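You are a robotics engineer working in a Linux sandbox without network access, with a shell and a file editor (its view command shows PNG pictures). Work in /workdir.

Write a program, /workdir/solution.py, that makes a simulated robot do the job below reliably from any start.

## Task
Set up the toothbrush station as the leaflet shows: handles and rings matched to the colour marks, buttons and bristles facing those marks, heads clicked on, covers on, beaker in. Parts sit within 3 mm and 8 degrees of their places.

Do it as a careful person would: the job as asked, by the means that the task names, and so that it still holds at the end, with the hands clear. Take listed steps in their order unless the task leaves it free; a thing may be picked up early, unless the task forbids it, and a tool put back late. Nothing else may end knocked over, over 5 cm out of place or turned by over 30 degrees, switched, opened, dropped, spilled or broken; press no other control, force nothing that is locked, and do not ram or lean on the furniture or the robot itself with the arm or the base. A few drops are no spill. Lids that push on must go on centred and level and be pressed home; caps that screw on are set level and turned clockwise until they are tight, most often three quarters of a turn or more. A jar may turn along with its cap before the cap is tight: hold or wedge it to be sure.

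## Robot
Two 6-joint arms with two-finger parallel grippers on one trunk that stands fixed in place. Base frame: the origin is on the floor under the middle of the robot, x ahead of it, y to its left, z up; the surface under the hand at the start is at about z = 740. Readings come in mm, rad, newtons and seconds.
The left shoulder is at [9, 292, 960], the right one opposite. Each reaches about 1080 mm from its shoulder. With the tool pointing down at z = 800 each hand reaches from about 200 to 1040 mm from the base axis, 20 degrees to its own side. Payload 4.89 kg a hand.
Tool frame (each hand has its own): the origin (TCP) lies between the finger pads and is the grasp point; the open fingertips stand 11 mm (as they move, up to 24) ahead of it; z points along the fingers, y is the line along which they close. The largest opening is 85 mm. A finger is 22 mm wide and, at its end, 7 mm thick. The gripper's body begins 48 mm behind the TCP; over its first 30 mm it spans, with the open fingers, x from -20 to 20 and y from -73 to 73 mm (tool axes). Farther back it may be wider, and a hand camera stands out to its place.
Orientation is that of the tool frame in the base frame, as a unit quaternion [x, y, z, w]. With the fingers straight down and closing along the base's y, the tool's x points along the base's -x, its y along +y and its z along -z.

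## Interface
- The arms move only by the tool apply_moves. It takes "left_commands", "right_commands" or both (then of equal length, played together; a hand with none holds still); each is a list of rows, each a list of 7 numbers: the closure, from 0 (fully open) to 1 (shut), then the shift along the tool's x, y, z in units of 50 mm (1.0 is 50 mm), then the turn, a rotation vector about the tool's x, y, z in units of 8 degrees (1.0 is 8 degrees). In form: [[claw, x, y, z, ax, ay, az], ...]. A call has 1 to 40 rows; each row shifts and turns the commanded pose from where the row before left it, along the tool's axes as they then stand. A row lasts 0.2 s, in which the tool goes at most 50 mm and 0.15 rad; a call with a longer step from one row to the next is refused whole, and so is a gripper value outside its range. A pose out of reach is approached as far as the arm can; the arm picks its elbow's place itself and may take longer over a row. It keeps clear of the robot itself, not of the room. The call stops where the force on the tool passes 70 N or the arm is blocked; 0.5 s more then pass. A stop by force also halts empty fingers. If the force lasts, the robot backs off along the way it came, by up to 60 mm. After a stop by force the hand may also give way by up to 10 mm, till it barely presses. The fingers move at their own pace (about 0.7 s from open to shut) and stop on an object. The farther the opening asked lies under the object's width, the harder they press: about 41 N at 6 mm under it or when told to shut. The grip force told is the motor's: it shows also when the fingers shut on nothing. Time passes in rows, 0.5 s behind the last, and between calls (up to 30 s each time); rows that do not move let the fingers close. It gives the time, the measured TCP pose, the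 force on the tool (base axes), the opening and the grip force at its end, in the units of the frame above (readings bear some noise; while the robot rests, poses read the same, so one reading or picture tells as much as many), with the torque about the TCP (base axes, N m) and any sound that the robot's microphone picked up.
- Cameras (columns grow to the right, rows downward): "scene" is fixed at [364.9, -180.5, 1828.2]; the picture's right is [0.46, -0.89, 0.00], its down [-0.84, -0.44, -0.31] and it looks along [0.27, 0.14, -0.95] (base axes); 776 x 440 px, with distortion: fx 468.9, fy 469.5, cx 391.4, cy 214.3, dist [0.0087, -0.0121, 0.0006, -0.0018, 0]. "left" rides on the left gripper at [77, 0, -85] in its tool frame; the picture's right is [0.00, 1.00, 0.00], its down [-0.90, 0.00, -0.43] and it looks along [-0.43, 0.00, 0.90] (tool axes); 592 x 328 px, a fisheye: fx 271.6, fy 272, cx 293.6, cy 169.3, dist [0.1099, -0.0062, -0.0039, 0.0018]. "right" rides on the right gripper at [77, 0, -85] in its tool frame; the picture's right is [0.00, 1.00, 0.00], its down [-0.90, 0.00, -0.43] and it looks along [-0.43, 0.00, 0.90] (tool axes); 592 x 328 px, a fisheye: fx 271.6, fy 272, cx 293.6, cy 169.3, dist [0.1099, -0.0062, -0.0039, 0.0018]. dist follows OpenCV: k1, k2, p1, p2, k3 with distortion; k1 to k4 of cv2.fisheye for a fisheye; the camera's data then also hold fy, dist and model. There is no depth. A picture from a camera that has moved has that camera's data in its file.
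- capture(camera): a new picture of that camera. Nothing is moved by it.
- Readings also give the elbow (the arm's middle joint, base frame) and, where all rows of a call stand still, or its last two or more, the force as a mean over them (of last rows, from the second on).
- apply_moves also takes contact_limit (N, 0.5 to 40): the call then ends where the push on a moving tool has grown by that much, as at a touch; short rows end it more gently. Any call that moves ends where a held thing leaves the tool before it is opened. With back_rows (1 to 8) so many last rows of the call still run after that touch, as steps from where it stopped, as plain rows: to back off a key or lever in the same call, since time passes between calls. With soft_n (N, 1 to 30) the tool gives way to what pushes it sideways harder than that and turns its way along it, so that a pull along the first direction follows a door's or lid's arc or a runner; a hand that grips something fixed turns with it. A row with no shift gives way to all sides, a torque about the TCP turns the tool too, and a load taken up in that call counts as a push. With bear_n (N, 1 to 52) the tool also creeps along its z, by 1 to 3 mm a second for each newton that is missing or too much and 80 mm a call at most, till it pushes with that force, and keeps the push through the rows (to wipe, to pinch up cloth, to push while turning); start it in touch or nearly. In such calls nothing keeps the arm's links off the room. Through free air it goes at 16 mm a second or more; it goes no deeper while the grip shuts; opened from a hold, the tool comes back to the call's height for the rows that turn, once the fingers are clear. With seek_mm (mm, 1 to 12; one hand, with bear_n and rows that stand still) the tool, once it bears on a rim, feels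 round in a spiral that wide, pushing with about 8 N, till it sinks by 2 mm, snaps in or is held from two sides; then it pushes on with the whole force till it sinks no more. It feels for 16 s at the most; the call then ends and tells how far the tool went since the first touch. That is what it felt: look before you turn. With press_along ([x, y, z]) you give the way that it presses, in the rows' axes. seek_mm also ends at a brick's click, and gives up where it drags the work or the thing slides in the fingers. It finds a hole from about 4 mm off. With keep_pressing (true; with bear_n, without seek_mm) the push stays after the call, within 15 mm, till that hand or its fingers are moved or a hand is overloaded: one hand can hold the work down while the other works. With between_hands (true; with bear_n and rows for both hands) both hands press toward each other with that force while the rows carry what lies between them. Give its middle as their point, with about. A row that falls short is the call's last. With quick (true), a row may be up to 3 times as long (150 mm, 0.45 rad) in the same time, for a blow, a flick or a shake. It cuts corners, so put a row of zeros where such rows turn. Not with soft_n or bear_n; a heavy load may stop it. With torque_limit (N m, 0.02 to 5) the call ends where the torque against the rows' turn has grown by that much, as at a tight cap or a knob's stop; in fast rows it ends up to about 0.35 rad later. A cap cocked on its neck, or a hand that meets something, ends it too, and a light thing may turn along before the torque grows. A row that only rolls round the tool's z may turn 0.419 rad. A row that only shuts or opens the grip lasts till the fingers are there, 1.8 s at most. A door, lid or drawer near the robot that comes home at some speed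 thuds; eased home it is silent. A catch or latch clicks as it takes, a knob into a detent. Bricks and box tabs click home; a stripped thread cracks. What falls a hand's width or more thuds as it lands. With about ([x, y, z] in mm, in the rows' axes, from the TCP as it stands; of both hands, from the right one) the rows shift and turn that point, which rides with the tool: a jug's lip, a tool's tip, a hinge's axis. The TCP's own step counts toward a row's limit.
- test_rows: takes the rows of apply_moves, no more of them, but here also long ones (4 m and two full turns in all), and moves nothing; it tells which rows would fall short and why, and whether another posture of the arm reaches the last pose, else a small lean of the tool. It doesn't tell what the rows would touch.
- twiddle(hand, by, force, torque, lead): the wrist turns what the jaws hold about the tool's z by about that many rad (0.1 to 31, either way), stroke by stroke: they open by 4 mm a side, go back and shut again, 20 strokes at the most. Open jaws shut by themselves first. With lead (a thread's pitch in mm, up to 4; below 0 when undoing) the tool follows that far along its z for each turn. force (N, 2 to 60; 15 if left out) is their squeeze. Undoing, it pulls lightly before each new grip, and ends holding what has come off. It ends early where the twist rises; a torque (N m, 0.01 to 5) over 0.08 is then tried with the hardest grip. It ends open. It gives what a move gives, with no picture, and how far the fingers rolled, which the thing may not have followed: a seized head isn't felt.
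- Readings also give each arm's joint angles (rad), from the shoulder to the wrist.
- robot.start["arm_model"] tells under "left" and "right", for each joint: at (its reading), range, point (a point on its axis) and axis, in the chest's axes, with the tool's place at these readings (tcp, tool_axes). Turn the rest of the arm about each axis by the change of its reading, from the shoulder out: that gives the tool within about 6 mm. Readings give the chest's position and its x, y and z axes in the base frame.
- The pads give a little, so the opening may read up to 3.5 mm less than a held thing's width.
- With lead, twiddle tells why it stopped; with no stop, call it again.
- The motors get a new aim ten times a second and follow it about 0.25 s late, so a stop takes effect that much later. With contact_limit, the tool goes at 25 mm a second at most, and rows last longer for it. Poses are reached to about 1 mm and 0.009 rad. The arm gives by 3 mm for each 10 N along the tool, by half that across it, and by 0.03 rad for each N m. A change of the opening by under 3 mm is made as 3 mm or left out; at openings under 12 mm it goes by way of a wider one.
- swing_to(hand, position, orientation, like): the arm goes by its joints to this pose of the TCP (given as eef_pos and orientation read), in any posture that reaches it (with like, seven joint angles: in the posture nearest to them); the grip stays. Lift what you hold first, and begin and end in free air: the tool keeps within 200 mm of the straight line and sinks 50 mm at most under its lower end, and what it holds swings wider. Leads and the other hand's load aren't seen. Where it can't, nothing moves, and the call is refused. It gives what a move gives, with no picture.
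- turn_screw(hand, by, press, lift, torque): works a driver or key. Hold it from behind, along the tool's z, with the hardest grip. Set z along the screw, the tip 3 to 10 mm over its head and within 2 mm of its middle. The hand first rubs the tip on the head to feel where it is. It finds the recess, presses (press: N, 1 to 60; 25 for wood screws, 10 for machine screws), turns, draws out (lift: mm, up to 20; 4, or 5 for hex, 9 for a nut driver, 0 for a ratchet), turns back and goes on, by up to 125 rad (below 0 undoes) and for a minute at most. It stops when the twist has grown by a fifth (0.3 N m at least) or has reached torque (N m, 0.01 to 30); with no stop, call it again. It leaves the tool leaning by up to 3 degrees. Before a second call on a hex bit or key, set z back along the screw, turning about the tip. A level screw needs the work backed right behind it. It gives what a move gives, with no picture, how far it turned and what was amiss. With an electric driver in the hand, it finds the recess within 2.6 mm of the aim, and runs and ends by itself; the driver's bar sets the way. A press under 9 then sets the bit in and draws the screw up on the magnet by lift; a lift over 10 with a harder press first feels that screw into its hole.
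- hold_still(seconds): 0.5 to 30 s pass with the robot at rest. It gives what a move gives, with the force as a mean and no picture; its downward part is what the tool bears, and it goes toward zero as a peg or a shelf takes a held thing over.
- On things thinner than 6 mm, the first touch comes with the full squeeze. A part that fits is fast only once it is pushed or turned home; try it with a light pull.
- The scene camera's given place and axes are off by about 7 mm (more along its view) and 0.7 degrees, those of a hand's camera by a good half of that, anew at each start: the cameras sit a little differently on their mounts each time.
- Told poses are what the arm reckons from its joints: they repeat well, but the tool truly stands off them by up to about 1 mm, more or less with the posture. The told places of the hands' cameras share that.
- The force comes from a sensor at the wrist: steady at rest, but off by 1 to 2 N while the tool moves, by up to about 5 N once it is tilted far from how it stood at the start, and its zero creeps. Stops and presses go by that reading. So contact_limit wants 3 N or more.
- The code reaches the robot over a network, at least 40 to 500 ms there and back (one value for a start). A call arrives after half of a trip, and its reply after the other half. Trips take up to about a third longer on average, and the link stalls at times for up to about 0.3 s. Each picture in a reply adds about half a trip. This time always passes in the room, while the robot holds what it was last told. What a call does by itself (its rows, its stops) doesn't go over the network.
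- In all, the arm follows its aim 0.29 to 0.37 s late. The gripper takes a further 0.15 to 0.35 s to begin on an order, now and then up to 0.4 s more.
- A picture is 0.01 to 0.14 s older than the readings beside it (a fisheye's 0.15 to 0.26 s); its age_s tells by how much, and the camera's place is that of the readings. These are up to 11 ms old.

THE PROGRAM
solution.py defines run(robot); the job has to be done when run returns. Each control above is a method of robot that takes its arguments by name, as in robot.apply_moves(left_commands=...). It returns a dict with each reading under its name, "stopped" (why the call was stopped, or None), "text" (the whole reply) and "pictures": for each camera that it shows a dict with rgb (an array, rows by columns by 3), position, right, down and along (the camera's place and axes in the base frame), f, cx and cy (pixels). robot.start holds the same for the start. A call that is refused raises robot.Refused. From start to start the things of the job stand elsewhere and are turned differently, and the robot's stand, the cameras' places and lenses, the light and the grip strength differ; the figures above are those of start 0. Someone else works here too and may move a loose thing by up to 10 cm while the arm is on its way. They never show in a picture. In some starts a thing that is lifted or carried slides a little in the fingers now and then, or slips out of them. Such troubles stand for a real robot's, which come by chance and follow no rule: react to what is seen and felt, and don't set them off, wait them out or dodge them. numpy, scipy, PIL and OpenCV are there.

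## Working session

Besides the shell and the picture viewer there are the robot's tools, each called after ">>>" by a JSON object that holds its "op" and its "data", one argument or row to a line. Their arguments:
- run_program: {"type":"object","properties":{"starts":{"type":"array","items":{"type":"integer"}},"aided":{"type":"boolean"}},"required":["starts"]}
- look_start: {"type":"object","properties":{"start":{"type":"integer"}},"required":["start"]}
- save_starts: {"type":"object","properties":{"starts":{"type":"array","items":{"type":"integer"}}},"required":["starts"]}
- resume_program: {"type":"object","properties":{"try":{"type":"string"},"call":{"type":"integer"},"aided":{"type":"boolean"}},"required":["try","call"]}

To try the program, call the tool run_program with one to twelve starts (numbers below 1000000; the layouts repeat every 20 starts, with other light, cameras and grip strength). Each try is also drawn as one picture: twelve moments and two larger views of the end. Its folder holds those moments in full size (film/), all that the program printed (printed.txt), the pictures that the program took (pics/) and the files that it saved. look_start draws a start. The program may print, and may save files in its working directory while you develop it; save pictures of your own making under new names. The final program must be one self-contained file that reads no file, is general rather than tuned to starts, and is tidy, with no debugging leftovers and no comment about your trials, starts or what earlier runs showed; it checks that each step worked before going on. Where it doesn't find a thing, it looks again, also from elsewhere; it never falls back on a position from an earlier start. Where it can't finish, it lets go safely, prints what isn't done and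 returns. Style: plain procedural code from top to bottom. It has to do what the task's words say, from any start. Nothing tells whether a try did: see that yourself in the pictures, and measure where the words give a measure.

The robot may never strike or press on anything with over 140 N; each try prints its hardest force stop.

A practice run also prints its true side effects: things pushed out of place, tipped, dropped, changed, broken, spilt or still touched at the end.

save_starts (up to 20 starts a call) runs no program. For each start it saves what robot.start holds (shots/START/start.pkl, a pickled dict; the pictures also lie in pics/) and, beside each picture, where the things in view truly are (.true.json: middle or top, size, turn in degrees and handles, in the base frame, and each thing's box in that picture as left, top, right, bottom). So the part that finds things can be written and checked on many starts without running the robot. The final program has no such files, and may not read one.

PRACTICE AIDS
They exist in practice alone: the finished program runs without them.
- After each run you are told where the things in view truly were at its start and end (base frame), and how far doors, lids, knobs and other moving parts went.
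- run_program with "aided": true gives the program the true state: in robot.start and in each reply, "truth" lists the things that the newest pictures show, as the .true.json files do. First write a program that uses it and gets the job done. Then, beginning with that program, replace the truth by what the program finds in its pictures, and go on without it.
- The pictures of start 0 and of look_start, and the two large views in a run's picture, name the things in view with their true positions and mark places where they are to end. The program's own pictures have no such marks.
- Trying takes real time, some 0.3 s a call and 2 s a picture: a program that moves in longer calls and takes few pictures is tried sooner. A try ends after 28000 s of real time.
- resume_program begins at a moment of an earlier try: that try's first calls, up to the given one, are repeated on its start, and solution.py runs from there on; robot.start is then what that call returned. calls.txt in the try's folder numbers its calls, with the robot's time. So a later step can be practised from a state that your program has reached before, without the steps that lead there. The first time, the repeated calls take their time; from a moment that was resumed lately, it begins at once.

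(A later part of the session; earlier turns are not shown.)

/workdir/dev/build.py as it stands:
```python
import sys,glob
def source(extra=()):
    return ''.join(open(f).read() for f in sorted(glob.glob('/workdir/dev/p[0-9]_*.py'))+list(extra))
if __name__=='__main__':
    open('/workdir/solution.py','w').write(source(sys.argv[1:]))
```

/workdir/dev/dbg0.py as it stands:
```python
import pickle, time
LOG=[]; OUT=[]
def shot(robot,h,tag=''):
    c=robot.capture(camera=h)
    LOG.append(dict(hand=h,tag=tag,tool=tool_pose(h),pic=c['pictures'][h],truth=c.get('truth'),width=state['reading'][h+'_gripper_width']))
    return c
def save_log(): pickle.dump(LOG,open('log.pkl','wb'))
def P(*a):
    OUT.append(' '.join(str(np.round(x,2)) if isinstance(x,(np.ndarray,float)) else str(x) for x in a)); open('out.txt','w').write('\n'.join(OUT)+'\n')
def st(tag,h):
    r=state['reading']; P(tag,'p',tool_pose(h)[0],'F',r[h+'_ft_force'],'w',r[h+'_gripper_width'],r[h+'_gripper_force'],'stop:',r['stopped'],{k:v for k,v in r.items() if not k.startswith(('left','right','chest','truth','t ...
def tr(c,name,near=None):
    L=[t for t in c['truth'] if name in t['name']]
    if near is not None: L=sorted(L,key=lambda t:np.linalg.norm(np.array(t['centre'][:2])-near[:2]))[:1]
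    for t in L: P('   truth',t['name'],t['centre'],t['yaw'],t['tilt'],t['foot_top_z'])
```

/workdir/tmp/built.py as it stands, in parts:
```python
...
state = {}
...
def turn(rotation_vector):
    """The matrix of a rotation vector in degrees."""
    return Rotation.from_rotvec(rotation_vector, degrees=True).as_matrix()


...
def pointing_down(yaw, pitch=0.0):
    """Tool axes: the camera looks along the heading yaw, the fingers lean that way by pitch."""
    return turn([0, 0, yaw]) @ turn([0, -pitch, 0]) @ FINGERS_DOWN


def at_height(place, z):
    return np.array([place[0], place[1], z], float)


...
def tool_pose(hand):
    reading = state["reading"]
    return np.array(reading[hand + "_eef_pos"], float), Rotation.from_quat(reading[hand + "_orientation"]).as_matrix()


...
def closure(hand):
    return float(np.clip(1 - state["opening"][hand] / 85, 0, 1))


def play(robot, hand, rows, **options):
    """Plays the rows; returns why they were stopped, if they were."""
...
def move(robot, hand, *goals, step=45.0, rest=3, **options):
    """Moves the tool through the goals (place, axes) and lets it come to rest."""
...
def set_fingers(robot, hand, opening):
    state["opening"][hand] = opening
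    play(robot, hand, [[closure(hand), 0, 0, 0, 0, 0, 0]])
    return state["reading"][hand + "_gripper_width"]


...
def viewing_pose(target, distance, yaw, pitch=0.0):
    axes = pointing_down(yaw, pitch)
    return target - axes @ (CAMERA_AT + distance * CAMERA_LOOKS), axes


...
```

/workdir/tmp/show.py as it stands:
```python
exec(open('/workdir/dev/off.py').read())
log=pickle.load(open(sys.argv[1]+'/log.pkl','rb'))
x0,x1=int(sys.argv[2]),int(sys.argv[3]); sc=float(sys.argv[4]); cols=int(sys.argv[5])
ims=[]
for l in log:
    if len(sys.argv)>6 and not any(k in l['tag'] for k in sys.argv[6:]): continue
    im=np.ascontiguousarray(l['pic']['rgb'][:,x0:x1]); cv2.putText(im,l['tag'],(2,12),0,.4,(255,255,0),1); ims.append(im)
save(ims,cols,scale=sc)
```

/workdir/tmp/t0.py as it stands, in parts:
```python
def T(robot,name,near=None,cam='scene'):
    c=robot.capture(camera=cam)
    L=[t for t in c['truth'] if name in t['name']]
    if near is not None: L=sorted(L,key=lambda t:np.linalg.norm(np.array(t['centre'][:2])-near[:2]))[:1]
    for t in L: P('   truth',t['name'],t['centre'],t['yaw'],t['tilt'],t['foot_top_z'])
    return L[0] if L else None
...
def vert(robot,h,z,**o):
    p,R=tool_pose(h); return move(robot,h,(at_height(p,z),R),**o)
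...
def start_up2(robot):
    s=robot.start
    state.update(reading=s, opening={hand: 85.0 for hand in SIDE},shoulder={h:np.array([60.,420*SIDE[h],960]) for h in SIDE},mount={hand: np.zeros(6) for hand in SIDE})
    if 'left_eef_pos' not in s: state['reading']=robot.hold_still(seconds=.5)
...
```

```bash
cd /workdir && cut -c1-170 runs/014_start0/out.txt; tail -3 runs/014_start0/calls.txt; python3 tmp/show.py runs/014_start0 170 420 1.4 5
```

```text
head touch p [504.1 -87.3 927.9] F [-0.2, 0.3, 0.7] w 13.7 40.4 stop: stopped in row 9 (right hand): the force on the tool changed by as much as was asked; the commanded 
   truth brush head [504.0, -88.0, 931.0] -37.0 1 [895.0, 966.0]
push p [504.2 -87.2 927.9] F [-0.7, 0.1, 3.0] w 13.7 40.9 stop: None {}
   truth brush head [504.0, -88.0, 931.0] -37.0 1 [895.0, 966.0]
push p [504.3 -86.9 927.8] F [-0.5, 0.2, 5.2] w 13.7 40.8 stop: None {}
   truth brush head [504.0, -87.0, 931.0] -37.0 1 [895.0, 966.0]
push p [504.7 -86.4 927.2] F [-1.2, -0.3, 8.5] w 13.7 40.7 stop: None {}
   truth brush head [505.0, -87.0, 930.0] -37.0 1 [895.0, 965.0]
push p [504.3 -86.4 926.7] F [-0.9, 0.1, 10.5] w 13.7 40.7 stop: None {}
   truth brush head [504.0, -87.0, 930.0] -37.0 1 [894.0, 965.0]
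push p [504.1 -86.9 923.3] F [0.0, 0.3, 6.1] w 13.7 40.7 stop: None {}
   truth brush head [504.0, -88.0, 926.0] -37.0 1 [891.0, 961.0]
push p [504.5 -86.7 921.8] F [-0.2, 0.3, 6.4] w 13.7 40.2 stop: None {}
   truth brush head [504.0, -87.0, 925.0] -37.0 1 [889.0, 960.0]
push p [505.  -87.1 921.4] F [-0.8, 0.5, 8.7] w 13.7 41.2 stop: None {}
   truth brush head [505.0, -88.0, 924.0] -38.0 0 [889.0, 959.0]
push p [505.2 -86.7 921. ] F [-0.9, 0.5, 11.1] w 13.7 40.6 stop: None {}
   truth brush head [505.0, -87.0, 924.0] -38.0 1 [888.0, 959.0]
push p [504.9 -86.3 920.6] F [-1.1, -0.3, 14.0] w 13.7 40.6 stop: None {}
   truth brush head [505.0, -87.0, 923.0] -38.0 0 [888.0, 959.0]
push p [504.7 -86.8 920.5] F [-1.4, 0.8, 15.8] w 13.7 40.4 stop: None {}
   truth brush head [505.0, -87.0, 923.0] -38.0 0 [888.0, 958.0]
push p [504.5 -86.4 920.2] F [-1.1, 0.1, 17.7] w 13.7 41.0 stop: None {}
   truth brush head [504.0, -87.0, 923.0] -38.0 0 [887.0, 958.0]
push p [504.9 -86.8 919.7] F [-1.7, 0.8, 20.0] w 13.7 40.5 stop: None {}
   truth brush head [505.0, -87.0, 922.0] -38.0 0 [887.0, 958.0]
push p [505.3 -86.4 919.2] F [-2.3, 0.7, 23.6] w 13.7 40.6 stop: None {}
   truth brush head [505.0, -87.0, 922.0] -38.0 0 [887.0, 957.0]
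push p [505.4 -85.9 919.2] F [-2.2, -0.2, 25.2] w 13.7 40.7 stop: None {}
   truth brush head [505.0, -87.0, 922.0] -38.0 1 [887.0, 957.0]
pull p [505.1 -86.5 919.1] F [-1.9, 0.8, 22.6] w 13.7 41.0 stop: None {}
pull p [505.  -86.1 919.1] F [-1.2, 0.2, 18.1] w 13.7 41.5 stop: None {}
pull p [505.  -86.6 919.2] F [-1.2, 0.5, 13.9] w 13.7 40.8 stop: None {}
pull p [504.3 -86.6 919.2] F [-0.6, 0.3, 9.3] w 13.7 41.0 stop: None {}
pull p [504.  -87.  919.2] F [0.1, 1.0, 4.9] w 13.7 40.9 stop: None {}
pull p [504.  -87.  919.2] F [0.0, 0.3, 0.2] w 13.7 41.0 stop: None {}
pull p [504.3 -87.  920.7] F [0.2, 0.3, -1.0] w 13.7 40.8 stop: None {}
pull p [504.  -86.9 923.1] F [0.1, 0.4, -1.4] w 13.7 41.1 stop: None {}
pull p [504.4 -86.8 924.9] F [-0.4, -0.1, -1.5] w 13.7 40.5 stop: None {}
pull p [504.1 -87.2 927.5] F [0.0, -0.1, -1.5] w 13.7 41.0 stop: None {}
   truth brush head [504.0, -88.0, 930.0] -38.0 0 [895.0, 965.0]
   truth brush head [504.0, -87.0, 922.0] -38.0 0 [887.0, 957.0]
   truth orange brush handle [504.0, -87.0, 828.0] -36.0 0 [754.0, 903.0]
   truth orange ring [504.0, -87.0, 876.0] 93.0 0 [872.0, 881.0]
cover at p [ 749.4 -154.2  815.6] F [0.2, -0.2, 0.1] w 44.5 0.0 stop: None {}
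cover grip p [ 749.4 -154.1  815.7] F [0.3, 0.0, 0.3] w 25.8 22.0 stop: None {}
cover up p [ 748.5 -152.8 1059.2] F [0.0, 0.1, -0.4] w 25.8 21.9 stop: None {}
   truth clear brush cover [749.0, -153.0, 1026.0] -67.0 0 [984.0, 1068.0]
over p [ 504.4  -86.7 1035.6] F [0.1, 0.2, -0.3] w 25.8 22.0 stop: None {}
   truth clear brush cover [505.0, -87.0, 1002.0] -104.0 1 [960.0, 1045.0]
115 142.0 s apply_moves
116 142.1 s capture
117 142.2 s capture
```

View /workdir/tmp/m.png

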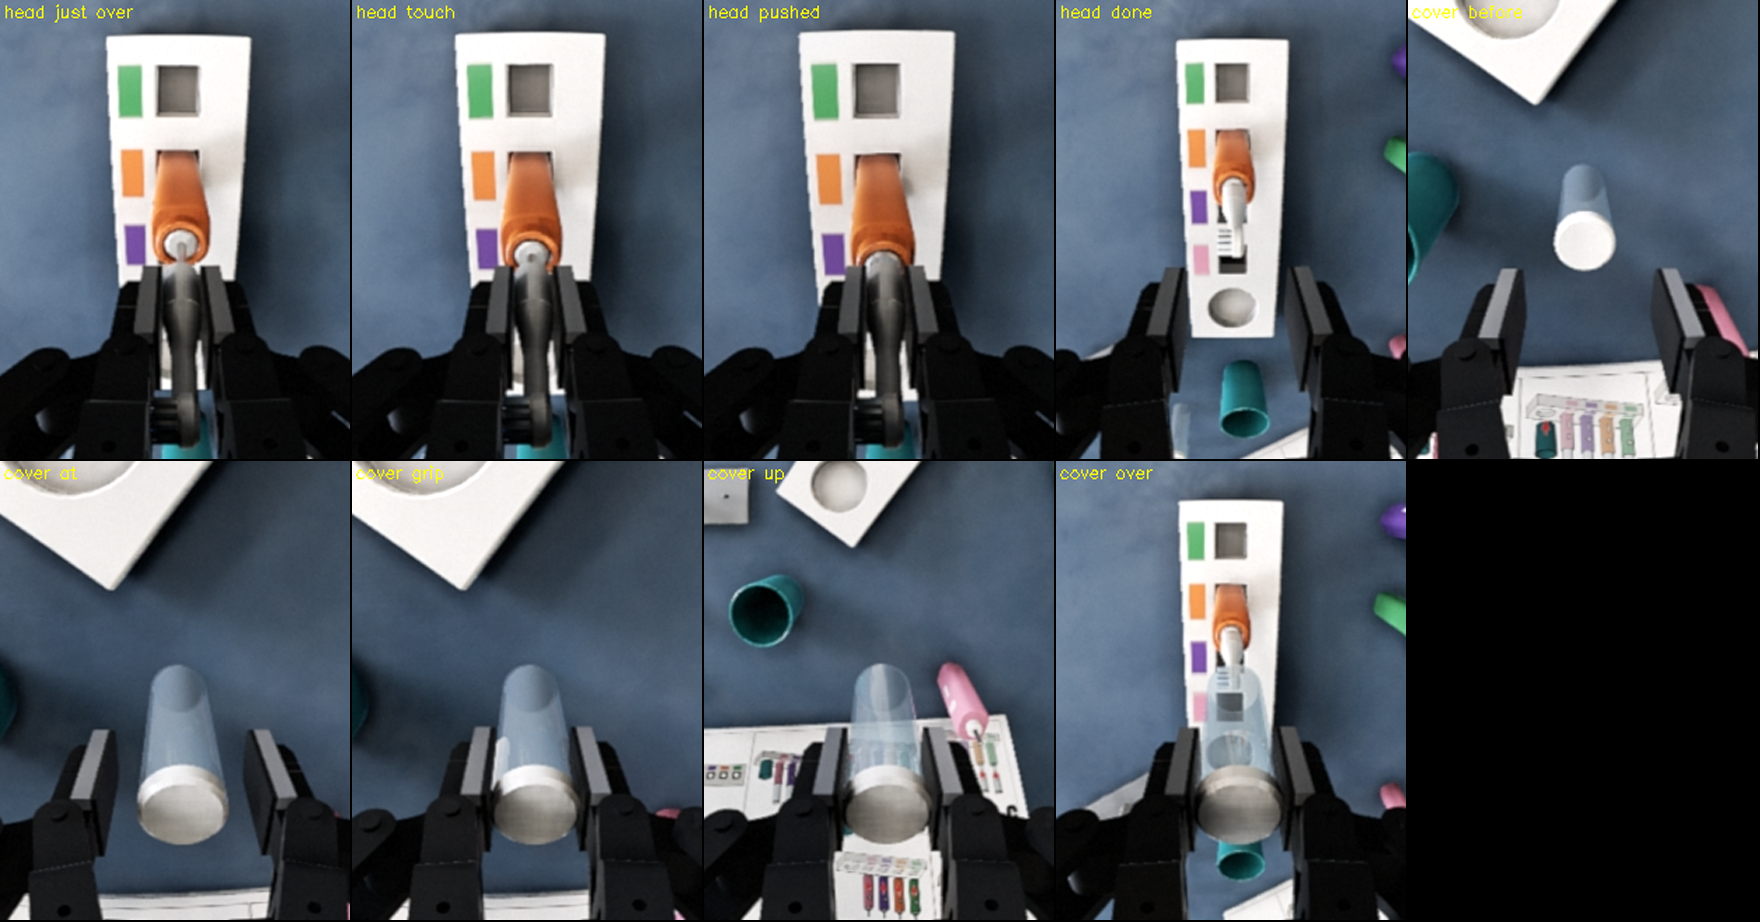

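```bash
cd /workdir && cat >> tmp/t0.py <<'E'
def odd(): 
    L=[l for l in state['reading']['text'].split('\n') if not l.startswith(('left_','right_','chest','clock','left j','right j'))]
    if L: P('      TEXT',L)
E
cat > tmp/t2.py <<'E'
def run(robot):
    start_up2(robot)
    h='right'; state['opening'][h]=0
    B=np.array([552.,-123,774]); by=-37; S=B+turn([0,0,by])@[-60,0,0]; R=pointing_down(by)
    move(robot,h,(at_height(S,937),R))
    move(robot,h,(at_height(S,905),R),step=1.5,contact_limit=4); st('head touch',h); odd()
    for k in range(24):
        play(robot,h,[[1,0,0,2/50,0,0,0]]+[[1,0,0,0,0,0,0]]*2); st('push',h); odd(); T(robot,'head',S,cam=h)
        if state['reading'][h+'_ft_force'][2]>56: break
    shot(robot,h,'head pushed')
    for k in range(12):
        play(robot,h,[[1,0,0,-3/50,0,0,0]]+[[1,0,0,0,0,0,0]]*2); st('pull',h)
        if state['reading'][h+'_ft_force'][2]<1: break
    set_fingers(robot,h,34); vert(robot,h,1010); shot(robot,h,'head done'); T(robot,'head',S,cam=h); T(robot,'orange',cam=h)
    for yaw,pitch in ((by+90,40),(by,45)):
        move(robot,h,viewing_pose(at_height(S,890),230,yaw,pitch)); shot(robot,h,'side')
    move(robot,h,(at_height(S,1060),R))
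    # cover
    G=np.array([750.,-154,815]); R=pointing_down(0)
    set_fingers(robot,h,44)
    move(robot,h,(at_height(tool_pose(h)[0],1060),tool_pose(h)[1]),(at_height(G,1060),R),(at_height(G,880),R))
    move(robot,h,(G,R),step=10,contact_limit=4)
    set_fingers(robot,h,22)
    vert(robot,h,1060)
    R=pointing_down(by)
    move(robot,h,(at_height(S,1060),R),(at_height(S,1037),R)); st('over',h); shot(robot,h,'cover over'); T(robot,'cover',S,cam=h)
    move(robot,h,(at_height(S,940),R),step=3,contact_limit=3); st('cover touch',h); odd(); shot(robot,h,'cover touch'); T(robot,'cover',S,cam=h)
    for k in range(8):
        play(robot,h,[[closure(h),0,0,2/50,0,0,0]]+[[closure(h),0,0,0,0,0,0]]*2); st('push',h); odd(); T(robot,'cover',S,cam=h)
        if state['reading'][h+'_ft_force'][2]>20: break
    set_fingers(robot,h,44); vert(robot,h,1060); T(robot,'cover',S,cam=h); T(robot,'head',S,cam=h)
    for yaw,pitch in ((by+90,40),(by,45)):
        move(robot,h,viewing_pose(at_height(S,900),260,yaw,pitch)); shot(robot,h,'side')
    save_log()
E
python3 dev/build.py dev/dbg0.py tmp/t0.py tmp/t2.py
```

```text
(no output)
```

>>> {"op": "resume_program", "data": {
  "try": "013_start0",
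  "call": 54,
  "aided": true
}}

```text
start 0: the program ran to its end; ended at 193 s after 104 calls; force stops 0; side effects: none; picture: runs/015_start0/film.png
truly, at the start (base frame, mm): charging base middle [552.0, -123.0, 757.0], turned -37.0 degrees; green brush handle middle [609.0, 42.0, 814.0], turned 41.0 degrees; green ring middle [526.0, 142.0, 744.0], turned -73.0 degrees; clear brush cover middle [760.0, -373.0, 782.0], turned -142.0 degrees; orange brush handle middle [695.0, 406.0, 814.0], turned -121.0 degrees; orange ring middle [606.0, 449.0, 744.0], turned 129.0 degrees; clear brush cover middle [729.0, -421.0, 782.0], turned -94.0 degrees; purple brush handle middle [538.0, 92.0, 814.0], turned -80.0 degrees; purple ring middle [666.0, 52.0, 744.0], turned -85.0 degrees; clear brush cover middle [750.0, -154.0, 782.0], turned -67.0 degrees; pink brush handle middle [842.0, -69.0, 814.0], turned -14.0 degrees; pink ring middle [767.0, 167.0, 744.0], turned 62.0 degrees; clear brush cover middle [823.0, -432.0, 782.0], turned 92.0 degrees; teal rinse beaker middle [751.0, -258.0, 781.0], turned 98.0 degrees; brush head middle [642.0, -307.0, 783.0], turned -69.0 degrees; brush head middle [638.0, -361.0, 783.0], turned -134.0 degrees
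truly, at the end (base frame, mm): charging base middle [552.0, -123.0, 757.0], turned -37.0 degrees; green brush handle middle [609.0, 42.0, 814.0], turned 41.0 degrees; green ring middle [526.0, 142.0, 744.0], turned -73.0 degrees; clear brush cover middle [760.0, -373.0, 782.0], turned -142.0 degrees; orange brush handle middle [503.0, -87.0, 828.0], turned -37.0 degrees; orange ring middle [504.0, -86.0, 876.0], turned 78.0 degrees; clear brush cover middle [729.0, -421.0, 782.0], turned -94.0 degrees; purple brush handle middle [538.0, 92.0, 814.0], turned -80.0 degrees; purple ring middle [666.0, 52.0, 744.0], turned -85.0 degrees; clear brush cover middle [504.0, -86.0, 914.0], turned -112.0 degrees; pink brush handle middle [842.0, -69.0, 814.0], turned -14.0 degrees; pink ring middle [767.0, 167.0, 744.0], turned 62.0 degrees; clear brush cover middle [823.0, -432.0, 782.0], turned 92.0 degrees; teal rinse beaker middle [751.0, -258.0, 781.0], turned 98.0 degrees; brush head middle [504.0, -87.0, 916.0], turned -38.0 degrees; brush head middle [638.0, -361.0, 783.0], turned -134.0 degrees
```

```bash
cd /workdir && cut -c1-150 runs/015_start0/out.txt | sed 's/stop: None {}//' | awk '/truth/{printf " |%s",$0; next}{printf "\n%s",$0}' | sed 's/   truth//'; python3 tmp/show.py runs/015_start0 170 420 1.6 4
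```

```text
head touch p [504.4 -87.3 927.9] F [-0.1, -0.1, 0.7] w 13.7 40.4 stop: stopped in row 9 (right hand): the force on the tool changed by as much as was 
      TEXT ["stopped in row 9 (right hand): the force on the tool changed by as much as was asked; the commanded pose now lies on the row's line, as f
push p [504.5 -87.2 927.8] F [-0.1, 0.1, 2.7] w 13.7 40.8  | brush head [504.0, -88.0, 931.0] -37.0 1 [895.0, 966.0]
push p [504.7 -86.8 927.8] F [-0.6, 0.1, 7.5] w 13.7 40.5  | brush head [504.0, -87.0, 930.0] -37.0 1 [895.0, 966.0]
push p [505.1 -86.4 927. ] F [-1.0, -0.2, 10.0] w 13.7 41.0  | brush head [505.0, -87.0, 930.0] -37.0 1 [894.0, 965.0]
push p [504.9 -87.  923.1] F [-0.7, 0.1, 6.3] w 13.7 40.6  | brush head [505.0, -88.0, 926.0] -37.0 1 [890.0, 961.0]
push p [504.6 -87.  921.5] F [-0.5, 0.4, 8.0] w 13.7 40.8  | brush head [504.0, -87.0, 924.0] -37.0 1 [889.0, 960.0]
push p [504.7 -86.6 921. ] F [-1.1, 0.2, 11.0] w 13.7 40.2  | brush head [504.0, -87.0, 924.0] -37.0 1 [888.0, 959.0]
push p [504.6 -86.4 920.5] F [-1.1, 0.3, 13.6] w 13.7 40.7  | brush head [504.0, -87.0, 923.0] -37.0 0 [888.0, 959.0]
push p [504.7 -86.8 920. ] F [-1.4, 1.0, 17.4] w 13.7 40.8  | brush head [505.0, -87.0, 923.0] -37.0 0 [888.0, 958.0]
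push p [505.  -86.6 919.6] F [-1.8, 0.7, 20.4] w 13.7 40.9  | brush head [505.0, -87.0, 922.0] -37.0 0 [887.0, 958.0]
push p [505.1 -86.2 919.1] F [-2.0, -0.1, 23.5] w 13.7 40.8  | brush head [505.0, -87.0, 922.0] -38.0 1 [887.0, 957.0]
push p [505.6 -86.3 918.7] F [-2.5, 0.6, 26.1] w 13.7 40.8  | brush head [505.0, -87.0, 921.0] -38.0 0 [886.0, 957.0]
push p [505.4 -86.5 913.7] F [-2.1, 0.6, 19.4] w 13.7 40.5 stop: None {'heard': 'snap'}
      TEXT ['heard: snap'] | brush head [505.0, -87.0, 916.0] -37.0 0 [881.0, 951.0]
push p [505.4 -86.  913.6] F [-2.2, -0.6, 24.8] w 13.7 41.0  | brush head [505.0, -87.0, 916.0] -37.0 0 [881.0, 951.0]
push p [505.9 -86.1 913.5] F [-2.9, 0.2, 28.6] w 13.7 40.9  | brush head [506.0, -87.0, 916.0] -38.0 0 [881.0, 951.0]
push p [505.5 -86.4 912.6] F [-2.6, 0.5, 31.1] w 13.7 41.3  | brush head [506.0, -87.0, 916.0] -38.0 0 [881.0, 951.0]
push p [505.7 -86.1 912.5] F [-3.3, 0.0, 36.1] w 13.7 40.9  | brush head [506.0, -87.0, 916.0] -38.0 0 [881.0, 951.0]
push p [505.8 -86.3 912.4] F [-4.1, 0.1, 40.4] w 13.7 40.7  | brush head [506.0, -87.0, 916.0] -38.0 0 [881.0, 951.0]
push p [505.5 -86.1 905.3] F [-2.2, -0.7, 29.4] w 13.7 40.5  | brush head [505.0, -87.0, 916.0] -37.0 0 [881.0, 951.0]
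push p [505.6 -86.5 905.3] F [-3.2, 0.6, 34.2] w 13.7 40.6  | brush head [505.0, -87.0, 916.0] -37.0 0 [881.0, 951.0]
push p [505.6 -86.1 905.3] F [-3.5, -0.6, 38.9] w 13.7 40.4  | brush head [505.0, -87.0, 916.0] -37.0 0 [881.0, 951.0]
push p [505.9 -86.5 904.7] F [-4.3, 0.2, 42.5] w 13.7 40.3  | brush head [506.0, -87.0, 916.0] -37.0 0 [881.0, 951.0]
push p [505.9 -86.1 904.7] F [-4.1, -1.1, 45.9] w 13.7 40.8  | brush head [506.0, -86.0, 916.0] -37.0 0 [881.0, 951.0]
push p [506.3 -86.2 904.7] F [-5.5, -0.6, 50.5] w 13.7 41.2  | brush head [506.0, -87.0, 916.0] -37.0 1 [881.0, 951.0]
push p [506.5 -85.5 904.8] F [-6.0, -1.8, 55.4] w 13.7 41.5  | brush head [506.0, -86.0, 916.0] -37.0 1 [881.0, 951.0]
pull p [506.  -86.2 904.7] F [-4.8, -0.6, 48.4] w 13.7 41.2 
pull p [505.9 -85.8 904.7] F [-3.9, -1.2, 41.5] w 13.7 40.6 
pull p [506.  -86.3 904.7] F [-3.6, 0.1, 34.8] w 13.7 40.8 
pull p [505.6 -86.2 904.7] F [-2.2, -0.5, 27.7] w 13.7 40.7 
pull p [505.1 -86.5 904.7] F [-0.9, -0.2, 20.8] w 13.7 41.2 
pull p [505.2 -86.4 904.8] F [-0.9, -0.3, 13.9] w 13.7 41.1 
pull p [505.  -86.6 904.8] F [-0.2, 0.0, 7.2] w 13.7 40.9 
pull p [504.4 -87.2 905. ] F [0.0, -0.2, 0.3] w 13.7 41.5  | brush head [503.0, -87.0, 916.0] -37.0 1 [881.0, 952.0] |   truth orange brush handle [504.0, -87.0, 828.0] -36.0 0 [754.0, 903.0] |   truth orange ring [503.0, -87.0, 876.0] 87.0 0 [872.0, 881.0]
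over p [ 504.2  -87.1 1036. ] F [0.1, 0.3, -0.3] w 26.2 23.1  | clear brush cover [504.0, -88.0, 1003.0] -104.0 0 [961.0, 1046.0]
cover touch p [504.6 -87.6 955.7] F [0.0, 0.3, 0.6] w 26.2 22.8 stop: stopped in row 30 (right hand): the force on the tool changed by as much as was 
      TEXT ["stopped in row 30 (right hand): the force on the tool changed by as much as was asked; the commanded pose now lies on the row's line, as  | clear brush cover [505.0, -87.0, 923.0] -104.0 0 [880.0, 965.0]
push p [504.7 -87.4 955.5] F [-0.3, 0.2, 4.6] w 26.2 22.5  | clear brush cover [505.0, -87.0, 923.0] -104.0 0 [880.0, 965.0]
push p [504.2 -87.6 955.3] F [-0.3, 0.1, 9.1] w 26.2 23.1  | clear brush cover [504.0, -87.0, 922.0] -104.0 0 [880.0, 965.0]
push p [504.8 -87.3 955.2] F [-0.6, -0.1, 11.6] w 26.2 23.1  | clear brush cover [505.0, -87.0, 922.0] -104.0 1 [880.0, 965.0]
push p [504.6 -87.4 954.9] F [-0.3, -0.3, 15.6] w 26.2 22.8  | clear brush cover [505.0, -87.0, 922.0] -104.0 1 [880.0, 965.0]
push p [505.5 -87.6 953.5] F [0.3, -0.6, 18.8] w 25.8 22.3  | clear brush cover [505.0, -87.0, 922.0] -105.0 2 [879.0, 965.0]
push p [505.8 -87.1 951.4] F [0.1, -1.5, 18.4] w 25.8 22.3  | clear brush cover [505.0, -87.0, 922.0] -107.0 2 [879.0, 965.0]
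push p [505.9 -87.5 949.1] F [0.0, -1.3, 18.3] w 25.8 21.9  | clear brush cover [505.0, -87.0, 922.0] -110.0 3 [879.0, 965.0]
push p [505.5 -87.4 947.6] F [0.1, -1.0, 19.5] w 25.5 21.7  | clear brush cover [505.0, -87.0, 922.0] -111.0 3 [879.0, 965.0] |   truth clear brush cover [504.0, -86.0, 914.0] -112.0 0 [872.0, 956.0] |   truth brush head [504.0, -87.0, 916.0] -38.0 1 [881.0, 952.0]
```

View /workdir/tmp/m.png

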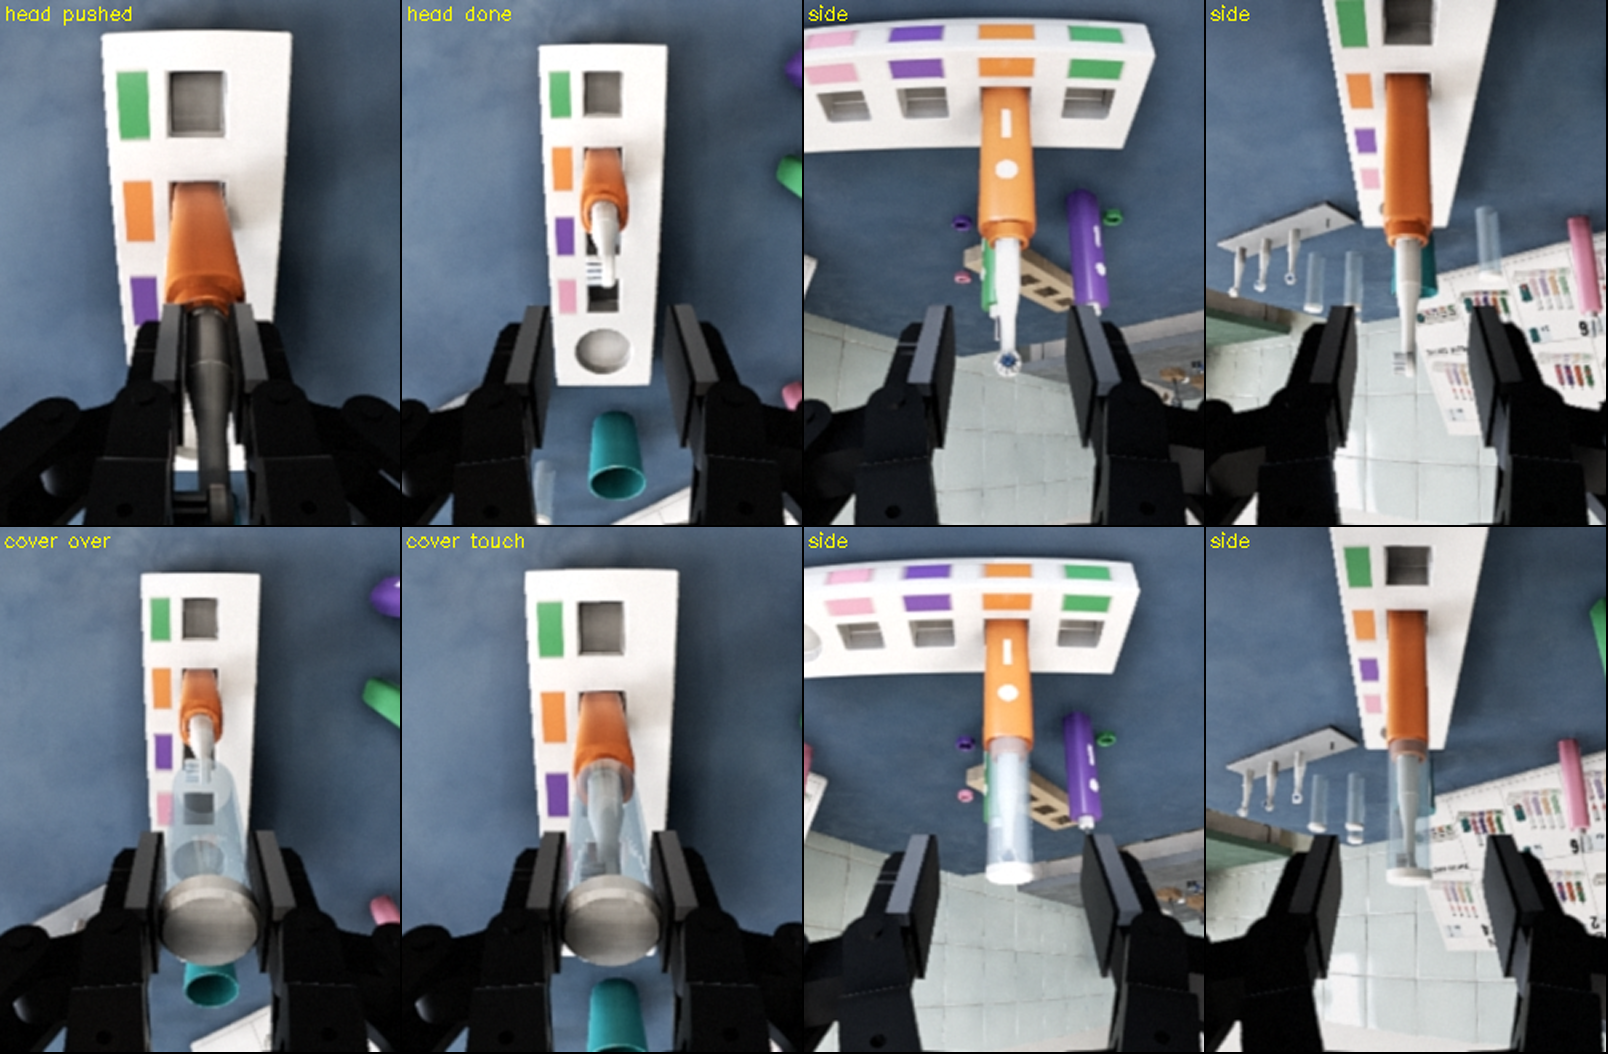

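```bash
cd /workdir && cat > tmp/t2.py <<'E'
def run(robot):
    start_up2(robot)
    h='right'; state['opening'][h]=0
    B=np.array([552.,-123,774]); by=-37; S=B+turn([0,0,by])@[-60,0,0]; R=pointing_down(by)
    for ax in (0,1):
      for d in (-4,-3,-2,-1,1,2,3,4):
        o=turn([0,0,by])[:,ax]*d
        move(robot,h,(at_height(S+o,938),R))
        move(robot,h,(at_height(S+o,930),R),step=1.5,contact_limit=3); p=tool_pose(h)[0]; P('head',ax,d,(p-S)@turn([0,0,by])+[0,0,774],state['reading']['stopped'] is not None); T(robot,'head',S,cam=h); T(robot,'orange b',S,cam=h)
        vert(robot,h,938)
    move(robot,h,(at_height(S,938),R))
    move(robot,h,(at_height(S,905),R),step=1.5,contact_limit=4)
    play(robot,h,[[1,0,0,0,0,0,0]]*10,bear_n=34); st('bear',h); T(robot,'head',S,cam=h)
    play(robot,h,[[1,0,0,0,0,0,0]]*3); st('after',h)
    set_fingers(robot,h,34); st('open',h); vert(robot,h,1010)
    G=np.array([750.,-154,815]); R=pointing_down(0)
    set_fingers(robot,h,44)
    move(robot,h,(at_height(tool_pose(h)[0],1060),tool_pose(h)[1]),(at_height(G,1060),R),(at_height(G,880),R))
    move(robot,h,(G,R),step=10,contact_limit=4)
    set_fingers(robot,h,22)
    vert(robot,h,1060)
    R=pointing_down(by)
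    move(robot,h,(at_height(S,1060),R),(at_height(S,1037),R)); T(robot,'cover',S,cam=h)
    move(robot,h,(at_height(S,960),R),step=5,contact_limit=3)
    for dx in (-2,-1,0,1,2):
      for dy in (-2,-1,0,1,2):
        o=turn([0,0,by])@[dx,dy,0]
        move(robot,h,(at_height(S+o,959),R))
        move(robot,h,(at_height(S+o,950),R),step=1.5,contact_limit=3); p=tool_pose(h)[0]; P('cover',dx,dy,(p-S)@turn([0,0,by])+[0,0,774],state['reading']['stopped'] is not None); T(robot,'cover',S,cam=h); T(robot,'orange r',S,cam=h)
        vert(robot,h,959)
    set_fingers(robot,h,44); vert(robot,h,1060); T(robot,'cover',S,cam=h); T(robot,'head',S,cam=h)
    # beaker
    G=np.array([751.,-258,815]); R=pointing_down(-10)
    set_fingers(robot,h,76)
    move(robot,h,(at_height(G,1060),R),(at_height(G,880),R)); shot(robot,h,'beaker before')
    move(robot,h,(G,R),step=10,contact_limit=4); st('beaker at',h); shot(robot,h,'beaker at')
    set_fingers(robot,h,53); st('beaker grip',h); shot(robot,h,'beaker grip')
    vert(robot,h,1060); st('up',h); T(robot,'beaker',cam=h)
    S=B+turn([0,0,by])@[110,0,0]; R=pointing_down(by)
    move(robot,h,(at_height(S,1060),R),(at_height(S,855),R)); shot(robot,h,'beaker over'); T(robot,'beaker',cam=h)
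    for ax in (0,1):
      for d in (-4,-3,-2,-1,1,2,3,4):
        o=turn([0,0,by])[:,ax]*d
        move(robot,h,(at_height(S+o,853),R))
        move(robot,h,(at_height(S+o,825),R),step=1.5,contact_limit=3); p=tool_pose(h)[0]; P('beaker',ax,d,(p-S)@turn([0,0,by])+[0,0,774],state['reading']['stopped'] is not None); T(robot,'beaker',S,cam=h)
        vert(robot,h,853)
    move(robot,h,(at_height(S,853),R)); move(robot,h,(at_height(S,825),R),step=1.5,contact_limit=3); st('in',h)
    set_fingers(robot,h,76); vert(robot,h,1060); T(robot,'beaker',cam=h); P(S)
    save_log()
E
python3 dev/build.py dev/dbg0.py tmp/t0.py tmp/t2.py
```

```text
(no output)
```

>>> {"op": "resume_program", "data": {
  "try": "013_start0",
  "call": 54,
  "aided": true
}}

```text
start 0: the program ran to its end; ended at 433 s after 305 calls; force stops 0; side effects: none; picture: runs/016_start0/film.png
truly, at the start (base frame, mm): charging base middle [552.0, -123.0, 757.0], turned -37.0 degrees; green brush handle middle [609.0, 42.0, 814.0], turned 41.0 degrees; green ring middle [526.0, 142.0, 744.0], turned -73.0 degrees; clear brush cover middle [760.0, -373.0, 782.0], turned -142.0 degrees; orange brush handle middle [695.0, 406.0, 814.0], turned -121.0 degrees; orange ring middle [606.0, 449.0, 744.0], turned 129.0 degrees; clear brush cover middle [729.0, -421.0, 782.0], turned -94.0 degrees; purple brush handle middle [538.0, 92.0, 814.0], turned -80.0 degrees; purple ring middle [666.0, 52.0, 744.0], turned -85.0 degrees; clear brush cover middle [750.0, -154.0, 782.0], turned -67.0 degrees; pink brush handle middle [842.0, -69.0, 814.0], turned -14.0 degrees; pink ring middle [767.0, 167.0, 744.0], turned 62.0 degrees; clear brush cover middle [823.0, -432.0, 782.0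], turned 92.0 degrees; teal rinse beaker middle [751.0, -258.0, 781.0], turned 98.0 degrees; brush head middle [642.0, -307.0, 783.0], turned -69.0 degrees; brush head middle [638.0, -361.0, 783.0], turned -134.0 degrees
truly, at the end (base frame, mm): charging base middle [552.0, -123.0, 757.0], turned -37.0 degrees; green brush handle middle [609.0, 42.0, 814.0], turned 41.0 degrees; green ring middle [526.0, 142.0, 744.0], turned -73.0 degrees; clear brush cover middle [760.0, -373.0, 782.0], turned -142.0 degrees; orange brush handle middle [504.0, -86.0, 828.0], turned -37.0 degrees; orange ring middle [504.0, -87.0, 876.0], turned 84.0 degrees; clear brush cover middle [729.0, -421.0, 782.0], turned -94.0 degrees; purple brush handle middle [538.0, 92.0, 814.0], turned -80.0 degrees; purple ring middle [666.0, 52.0, 744.0], turned -85.0 degrees; clear brush cover middle [504.0, -87.0, 914.0], turned -104.0 degrees; pink brush handle middle [842.0, -69.0, 814.0], turned -14.0 degrees; pink ring middle [767.0, 167.0, 744.0], turned 62.0 degrees; clear brush cover middle [823.0, -432.0, 782.0], turned 92.0 degrees; teal rinse beaker middle [639.0, -189.0, 803.0], turned 69.0 degrees; brush head middle [504.0, -87.0, 916.0], turned -37.0 degrees; brush head middle [638.0, -361.0, 783.0], turned -134.0 degrees
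```

```bash
cd /workdir && cut -c1-150 runs/016_start0/out.txt | sed 's/stop: None {}//; s/\.0\b//g' | awk '/truth/{printf " |%s",$0; next}{printf "\n%s",$0}' | sed -E 's/   truth [a-z ]+//g; s/ +/ /g'; python3 tmp/show.py runs/016_start0 140 450 1.4 4
```

```text
head 0 -4 [-3.640e+00 3.800e-01 9.355e+02] True |[501, -85, 938] -37 1 [903, 973] |[504, -87, 828] -36 0 [754, 903]
head 0 -3 [-2.380e+00 2.000e-01 9.347e+02] True |[502, -86, 937] -37 0 [902, 973] |[504, -87, 828] -36 0 [754, 903]
head 0 -2 [-1.480e+00 -5.000e-01 9.333e+02] True |[502, -87, 936] -37 1 [901, 971] |[504, -87, 829] -36 0 [754, 903]
head 0 -1 [-1.260e+00 -4.600e-01 9.299e+02] False |[503, -87, 933] -37 0 [897, 968] |[503, -87, 829] -36 0 [754, 903]
head 0 1 [ 9.200e-01 -1.900e-01 9.304e+02] False |[504, -88, 933] -37 0 [898, 968] |[504, -87, 829] -36 1 [754, 903]
head 0 2 [2.100e+00 7.000e-02 9.357e+02] True |[506, -89, 938] -37 0 [903, 973] |[504, -87, 828] -36 0 [754, 903]
head 0 3 [2.900e+00 1.700e-01 9.354e+02] True |[506, -89, 938] -37 0 [903, 973] |[504, -87, 828] -36 0 [754, 903]
head 0 4 [ 4.140e+00 -1.500e-01 9.354e+02] True |[507, -90, 938] -37 1 [903, 974] |[504, -87, 828] -36 0 [754, 903]
head 1 -4 [ 5.000e-02 -3.860e+00 9.352e+02] True |[502, -91, 938] -37 0 [903, 973] |[504, -87, 828] -36 0 [754, 903]
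head 1 -3 [-4.300e-01 -2.720e+00 9.296e+02] False |[502, -89, 932] -37 1 [897, 968] |[503, -88, 829] -37 1 [754, 903]
head 1 -2 [ 8.000e-02 -2.080e+00 9.305e+02] False |[502, -89, 933] -37 0 [898, 968] |[503, -88, 829] -37 1 [754, 903]
head 1 -1 [-6.600e-01 -7.600e-01 9.304e+02] False |[503, -88, 933] -38 0 [898, 968] |[504, -87, 829] -37 0 [754, 903]
head 1 1 [2.800e-01 8.200e-01 9.339e+02] True |[505, -87, 937] -37 1 [901, 972] |[504, -87, 828] -37 0 [754, 903]
head 1 2 [-1.000e-02 2.360e+00 9.342e+02] True |[505, -86, 937] -38 0 [902, 972] |[504, -87, 829] -37 0 [754, 903]
head 1 3 [1.100e-01 3.200e+00 9.353e+02] True |[506, -85, 938] -37 1 [903, 973] |[504, -87, 828] -37 0 [754, 903]
head 1 4 [7.900e-01 3.970e+00 9.354e+02] True |[507, -85, 938] -37 0 [903, 973] |[504, -87, 828] -37 0 [754, 903]
bear p [504.9 -85.7 912.7] F [-2.2, -1.9, 32.7] w 13.7 41.4 stop: None {'heard': 'snap'} |[505, -86, 916] -37 0 [881, 951]
after p [504.9 -85.7 912.7] F [-2.1, -1.7, 32] w 13.7 41.1 
open p [504.9 -85.7 911.6] F [0.2, -0.1, -0.1] w 34.6 0.2 |[503, -88, 1006] -103 0 [964, 1048]
cover -2 -2 [ -2.16 -2.26 955.3 ] True |[500, -87, 923] -103 0 [881, 965] |[504, -86, 876] 87 0 [872, 881]
cover -2 -1 [ -1.62 -0.98 955.3 ] True |[502, -86, 923] -103 0 [880, 965] |[505, -86, 876] 88 0 [872, 881]
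cover -2 0 [-2.500e+00 -1.400e-01 9.552e+02] True |[501, -85, 923] -103 0 [881, 965] |[504, -86, 876] 88 0 [872, 881]
cover -2 1 [ -1.04 1.08 955.2 ] True |[504, -85, 923] -103 0 [880, 965] |[505, -86, 876] 88 1 [872, 881]
cover -2 2 [ -2.3 1.76 955.4 ] True |[503, -84, 923] -104 0 [881, 965] |[505, -85, 876] 88 0 [872, 881]
cover -1 -2 [-4.600e-01 -1.360e+00 9.552e+02] True |[502, -88, 923] -103 0 [881, 965] |[504, -86, 876] 88 0 [872, 881]
cover -1 -1 [ -1.32 -1.38 955.3 ] True |[502, -87, 923] -104 0 [881, 965] |[504, -86, 876] 88 0 [872, 881]
cover -1 0 [-8.200e-01 1.200e-01 9.553e+02] True |[503, -86, 923] -104 0 [880, 965] |[505, -86, 876] 88 1 [872, 881]
cover -1 1 [ -1.14 1.38 955. ] True |[504, -85, 923] -104 0 [880, 965] |[505, -86, 876] 88 0 [872, 881]
cover -1 2 [-3.400e-01 1.980e+00 9.554e+02] True |[505, -85, 923] -103 0 [881, 965] |[505, -86, 876] 88 0 [872, 881]
cover 0 -2 [-1.400e-01 -2.120e+00 9.553e+02] True |[503, -88, 923] -103 0 [881, 965] |[505, -86, 876] 88 0 [872, 881]
cover 0 -1 [ 4.800e-01 -1.280e+00 9.553e+02] True |[503, -88, 923] -104 0 [881, 965] |[505, -86, 876] 88 0 [872, 881]
cover 0 0 [-1.200e-01 2.000e-02 9.549e+02] True |[504, -87, 923] -104 0 [880, 965] |[504, -87, 876] 88 0 [872, 881]
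cover 0 1 [6.400e-01 8.500e-01 9.503e+02] False |[504, -86, 918] -104 0 [875, 960] |[504, -86, 876] 87 0 [872, 881]
cover 0 2 [ -0. 1.86 955.5 ] True |[505, -85, 923] -103 0 [881, 965] |[504, -86, 876] 87 0 [872, 881]
cover 1 -2 [ 8.000e-01 -1.530e+00 9.554e+02] True |[503, -89, 923] -104 0 [881, 965] |[504, -87, 876] 88 0 [872, 881]
cover 1 -1 [ 0.96 -1.41 955.3 ] True |[504, -88, 923] -104 0 [880, 965] |[504, -86, 876] 87 0 [872, 881]
cover 1 0 [4.40e-01 4.40e-01 9.55e+02] True |[504, -87, 923] -104 0 [880, 965] |[504, -86, 877] 87 5 [872, 882]
cover 1 1 [ 1.2 1.27 955.3 ] True |[505, -86, 923] -104 0 [881, 965] |[504, -86, 876] 87 0 [872, 881]
cover 1 2 [6.900e-01 2.270e+00 9.551e+02] True |[506, -85, 923] -104 0 [880, 965] |[504, -86, 876] 88 1 [872, 881]
cover 2 -2 [ 2.24 -1.95 955.3 ] True |[504, -90, 923] -104 0 [880, 965] |[504, -86, 876] 88 0 [872, 881]
cover 2 -1 [ 2.32 -1.89 955.4 ] True |[504, -89, 923] -104 0 [880, 965] |[504, -86, 876] 88 0 [872, 881]
cover 2 0 [1.900e+00 1.700e-01 9.551e+02] True |[505, -88, 923] -104 0 [880, 965] |[504, -86, 876] 88 1 [872, 881]
cover 2 1 [ 2.38 1.03 955.2 ] True |[506, -87, 923] -104 0 [881, 965] |[504, -86, 876] 88 0 [872, 881]
cover 2 2 [ 1.77 2.33 955.2 ] True |[506, -86, 923] -104 0 [880, 965] |[504, -86, 876] 88 0 [872, 881] |[504, -87, 914] -104 0 [872, 956] |[504, -87, 916] -37 0 [881, 951]
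beaker at p [ 751.3 -258.2 815. ] F [0.3, 0.1, 0.4] w 76.4 0.1 
beaker grip p [ 751.3 -258.1 815.2] F [0, -0.1, 0.3] w 56.6 18.7 
up p [ 750.3 -257.6 1059.8] F [0.4, -0.2, -0.7] w 56.6 18.6 |[751, -257, 1026] 98 0 [984, 1067] |[640, -189, 820] 70 0 [779, 862]
beaker 0 -4 [-2.860e+00 2.200e-01 8.439e+02] True |[638, -188, 810] 70 1 [768, 851]
beaker 0 -3 [-3.000e+00 2.400e-01 8.437e+02] True |[638, -188, 810] 70 1 [768, 851]
beaker 0 -2 [-1.700e+00 3.500e-01 8.376e+02] True |[639, -188, 803] 70 1 [762, 845]
beaker 0 -1 [-6.800e-01 -5.100e-01 8.374e+02] True |[639, -189, 803] 70 0 [762, 845]
beaker 0 1 [ 1.000e+00 -2.500e-01 8.376e+02] True |[640, -190, 803] 70 1 [762, 845]
beaker 0 2 [2.18e+00 1.00e-02 8.38e+02] True |[641, -190, 804] 70 2 [762, 846]
beaker 0 3 [2.380e+00 4.200e-01 8.379e+02] True |[641, -190, 804] 69 2 [762, 846]
beaker 0 4 [ 3.640e+00 -2.600e-01 8.382e+02] True |[641, -191, 804] 70 3 [761, 847]
beaker 1 -4 [ 5.700e-01 -3.830e+00 8.479e+02] True |[636, -191, 814] 70 3 [771, 857]
beaker 1 -3 [ 3.000e-02 -3.610e+00 8.468e+02] True |[636, -191, 813] 69 3 [770, 856]
beaker 1 -2 [ 5.800e-01 -1.190e+00 8.465e+02] True |[638, -189, 812] 69 3 [770, 855]
beaker 1 -1 [-1.400e-01 -7.300e-01 8.467e+02] True |[638, -189, 813] 69 2 [771, 855]
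beaker 1 1 [8.200e-01 4.900e-01 8.427e+02] True |[640, -189, 809] 69 1 [767, 851]
beaker 1 2 [3.400e-01 1.630e+00 8.437e+02] True |[641, -188, 810] 69 1 [768, 851]
beaker 1 3 [-1.300e-01 2.910e+00 8.478e+02] True |[641, -187, 814] 68 0 [772, 855]
beaker 1 4 [3.900e-01 3.550e+00 8.481e+02] True |[642, -187, 814] 69 1 [773, 856]
in p [ 640. -189. 837.2] F [0.4, 0.1, 0.4] w 56.2 17.5 stop: stopped in row 13 (right hand): the force on the tool changed by as much as was asked; |[639, -189, 803] 69 0 [762, 844]
[ 639.85 -189.2 774. ]
```

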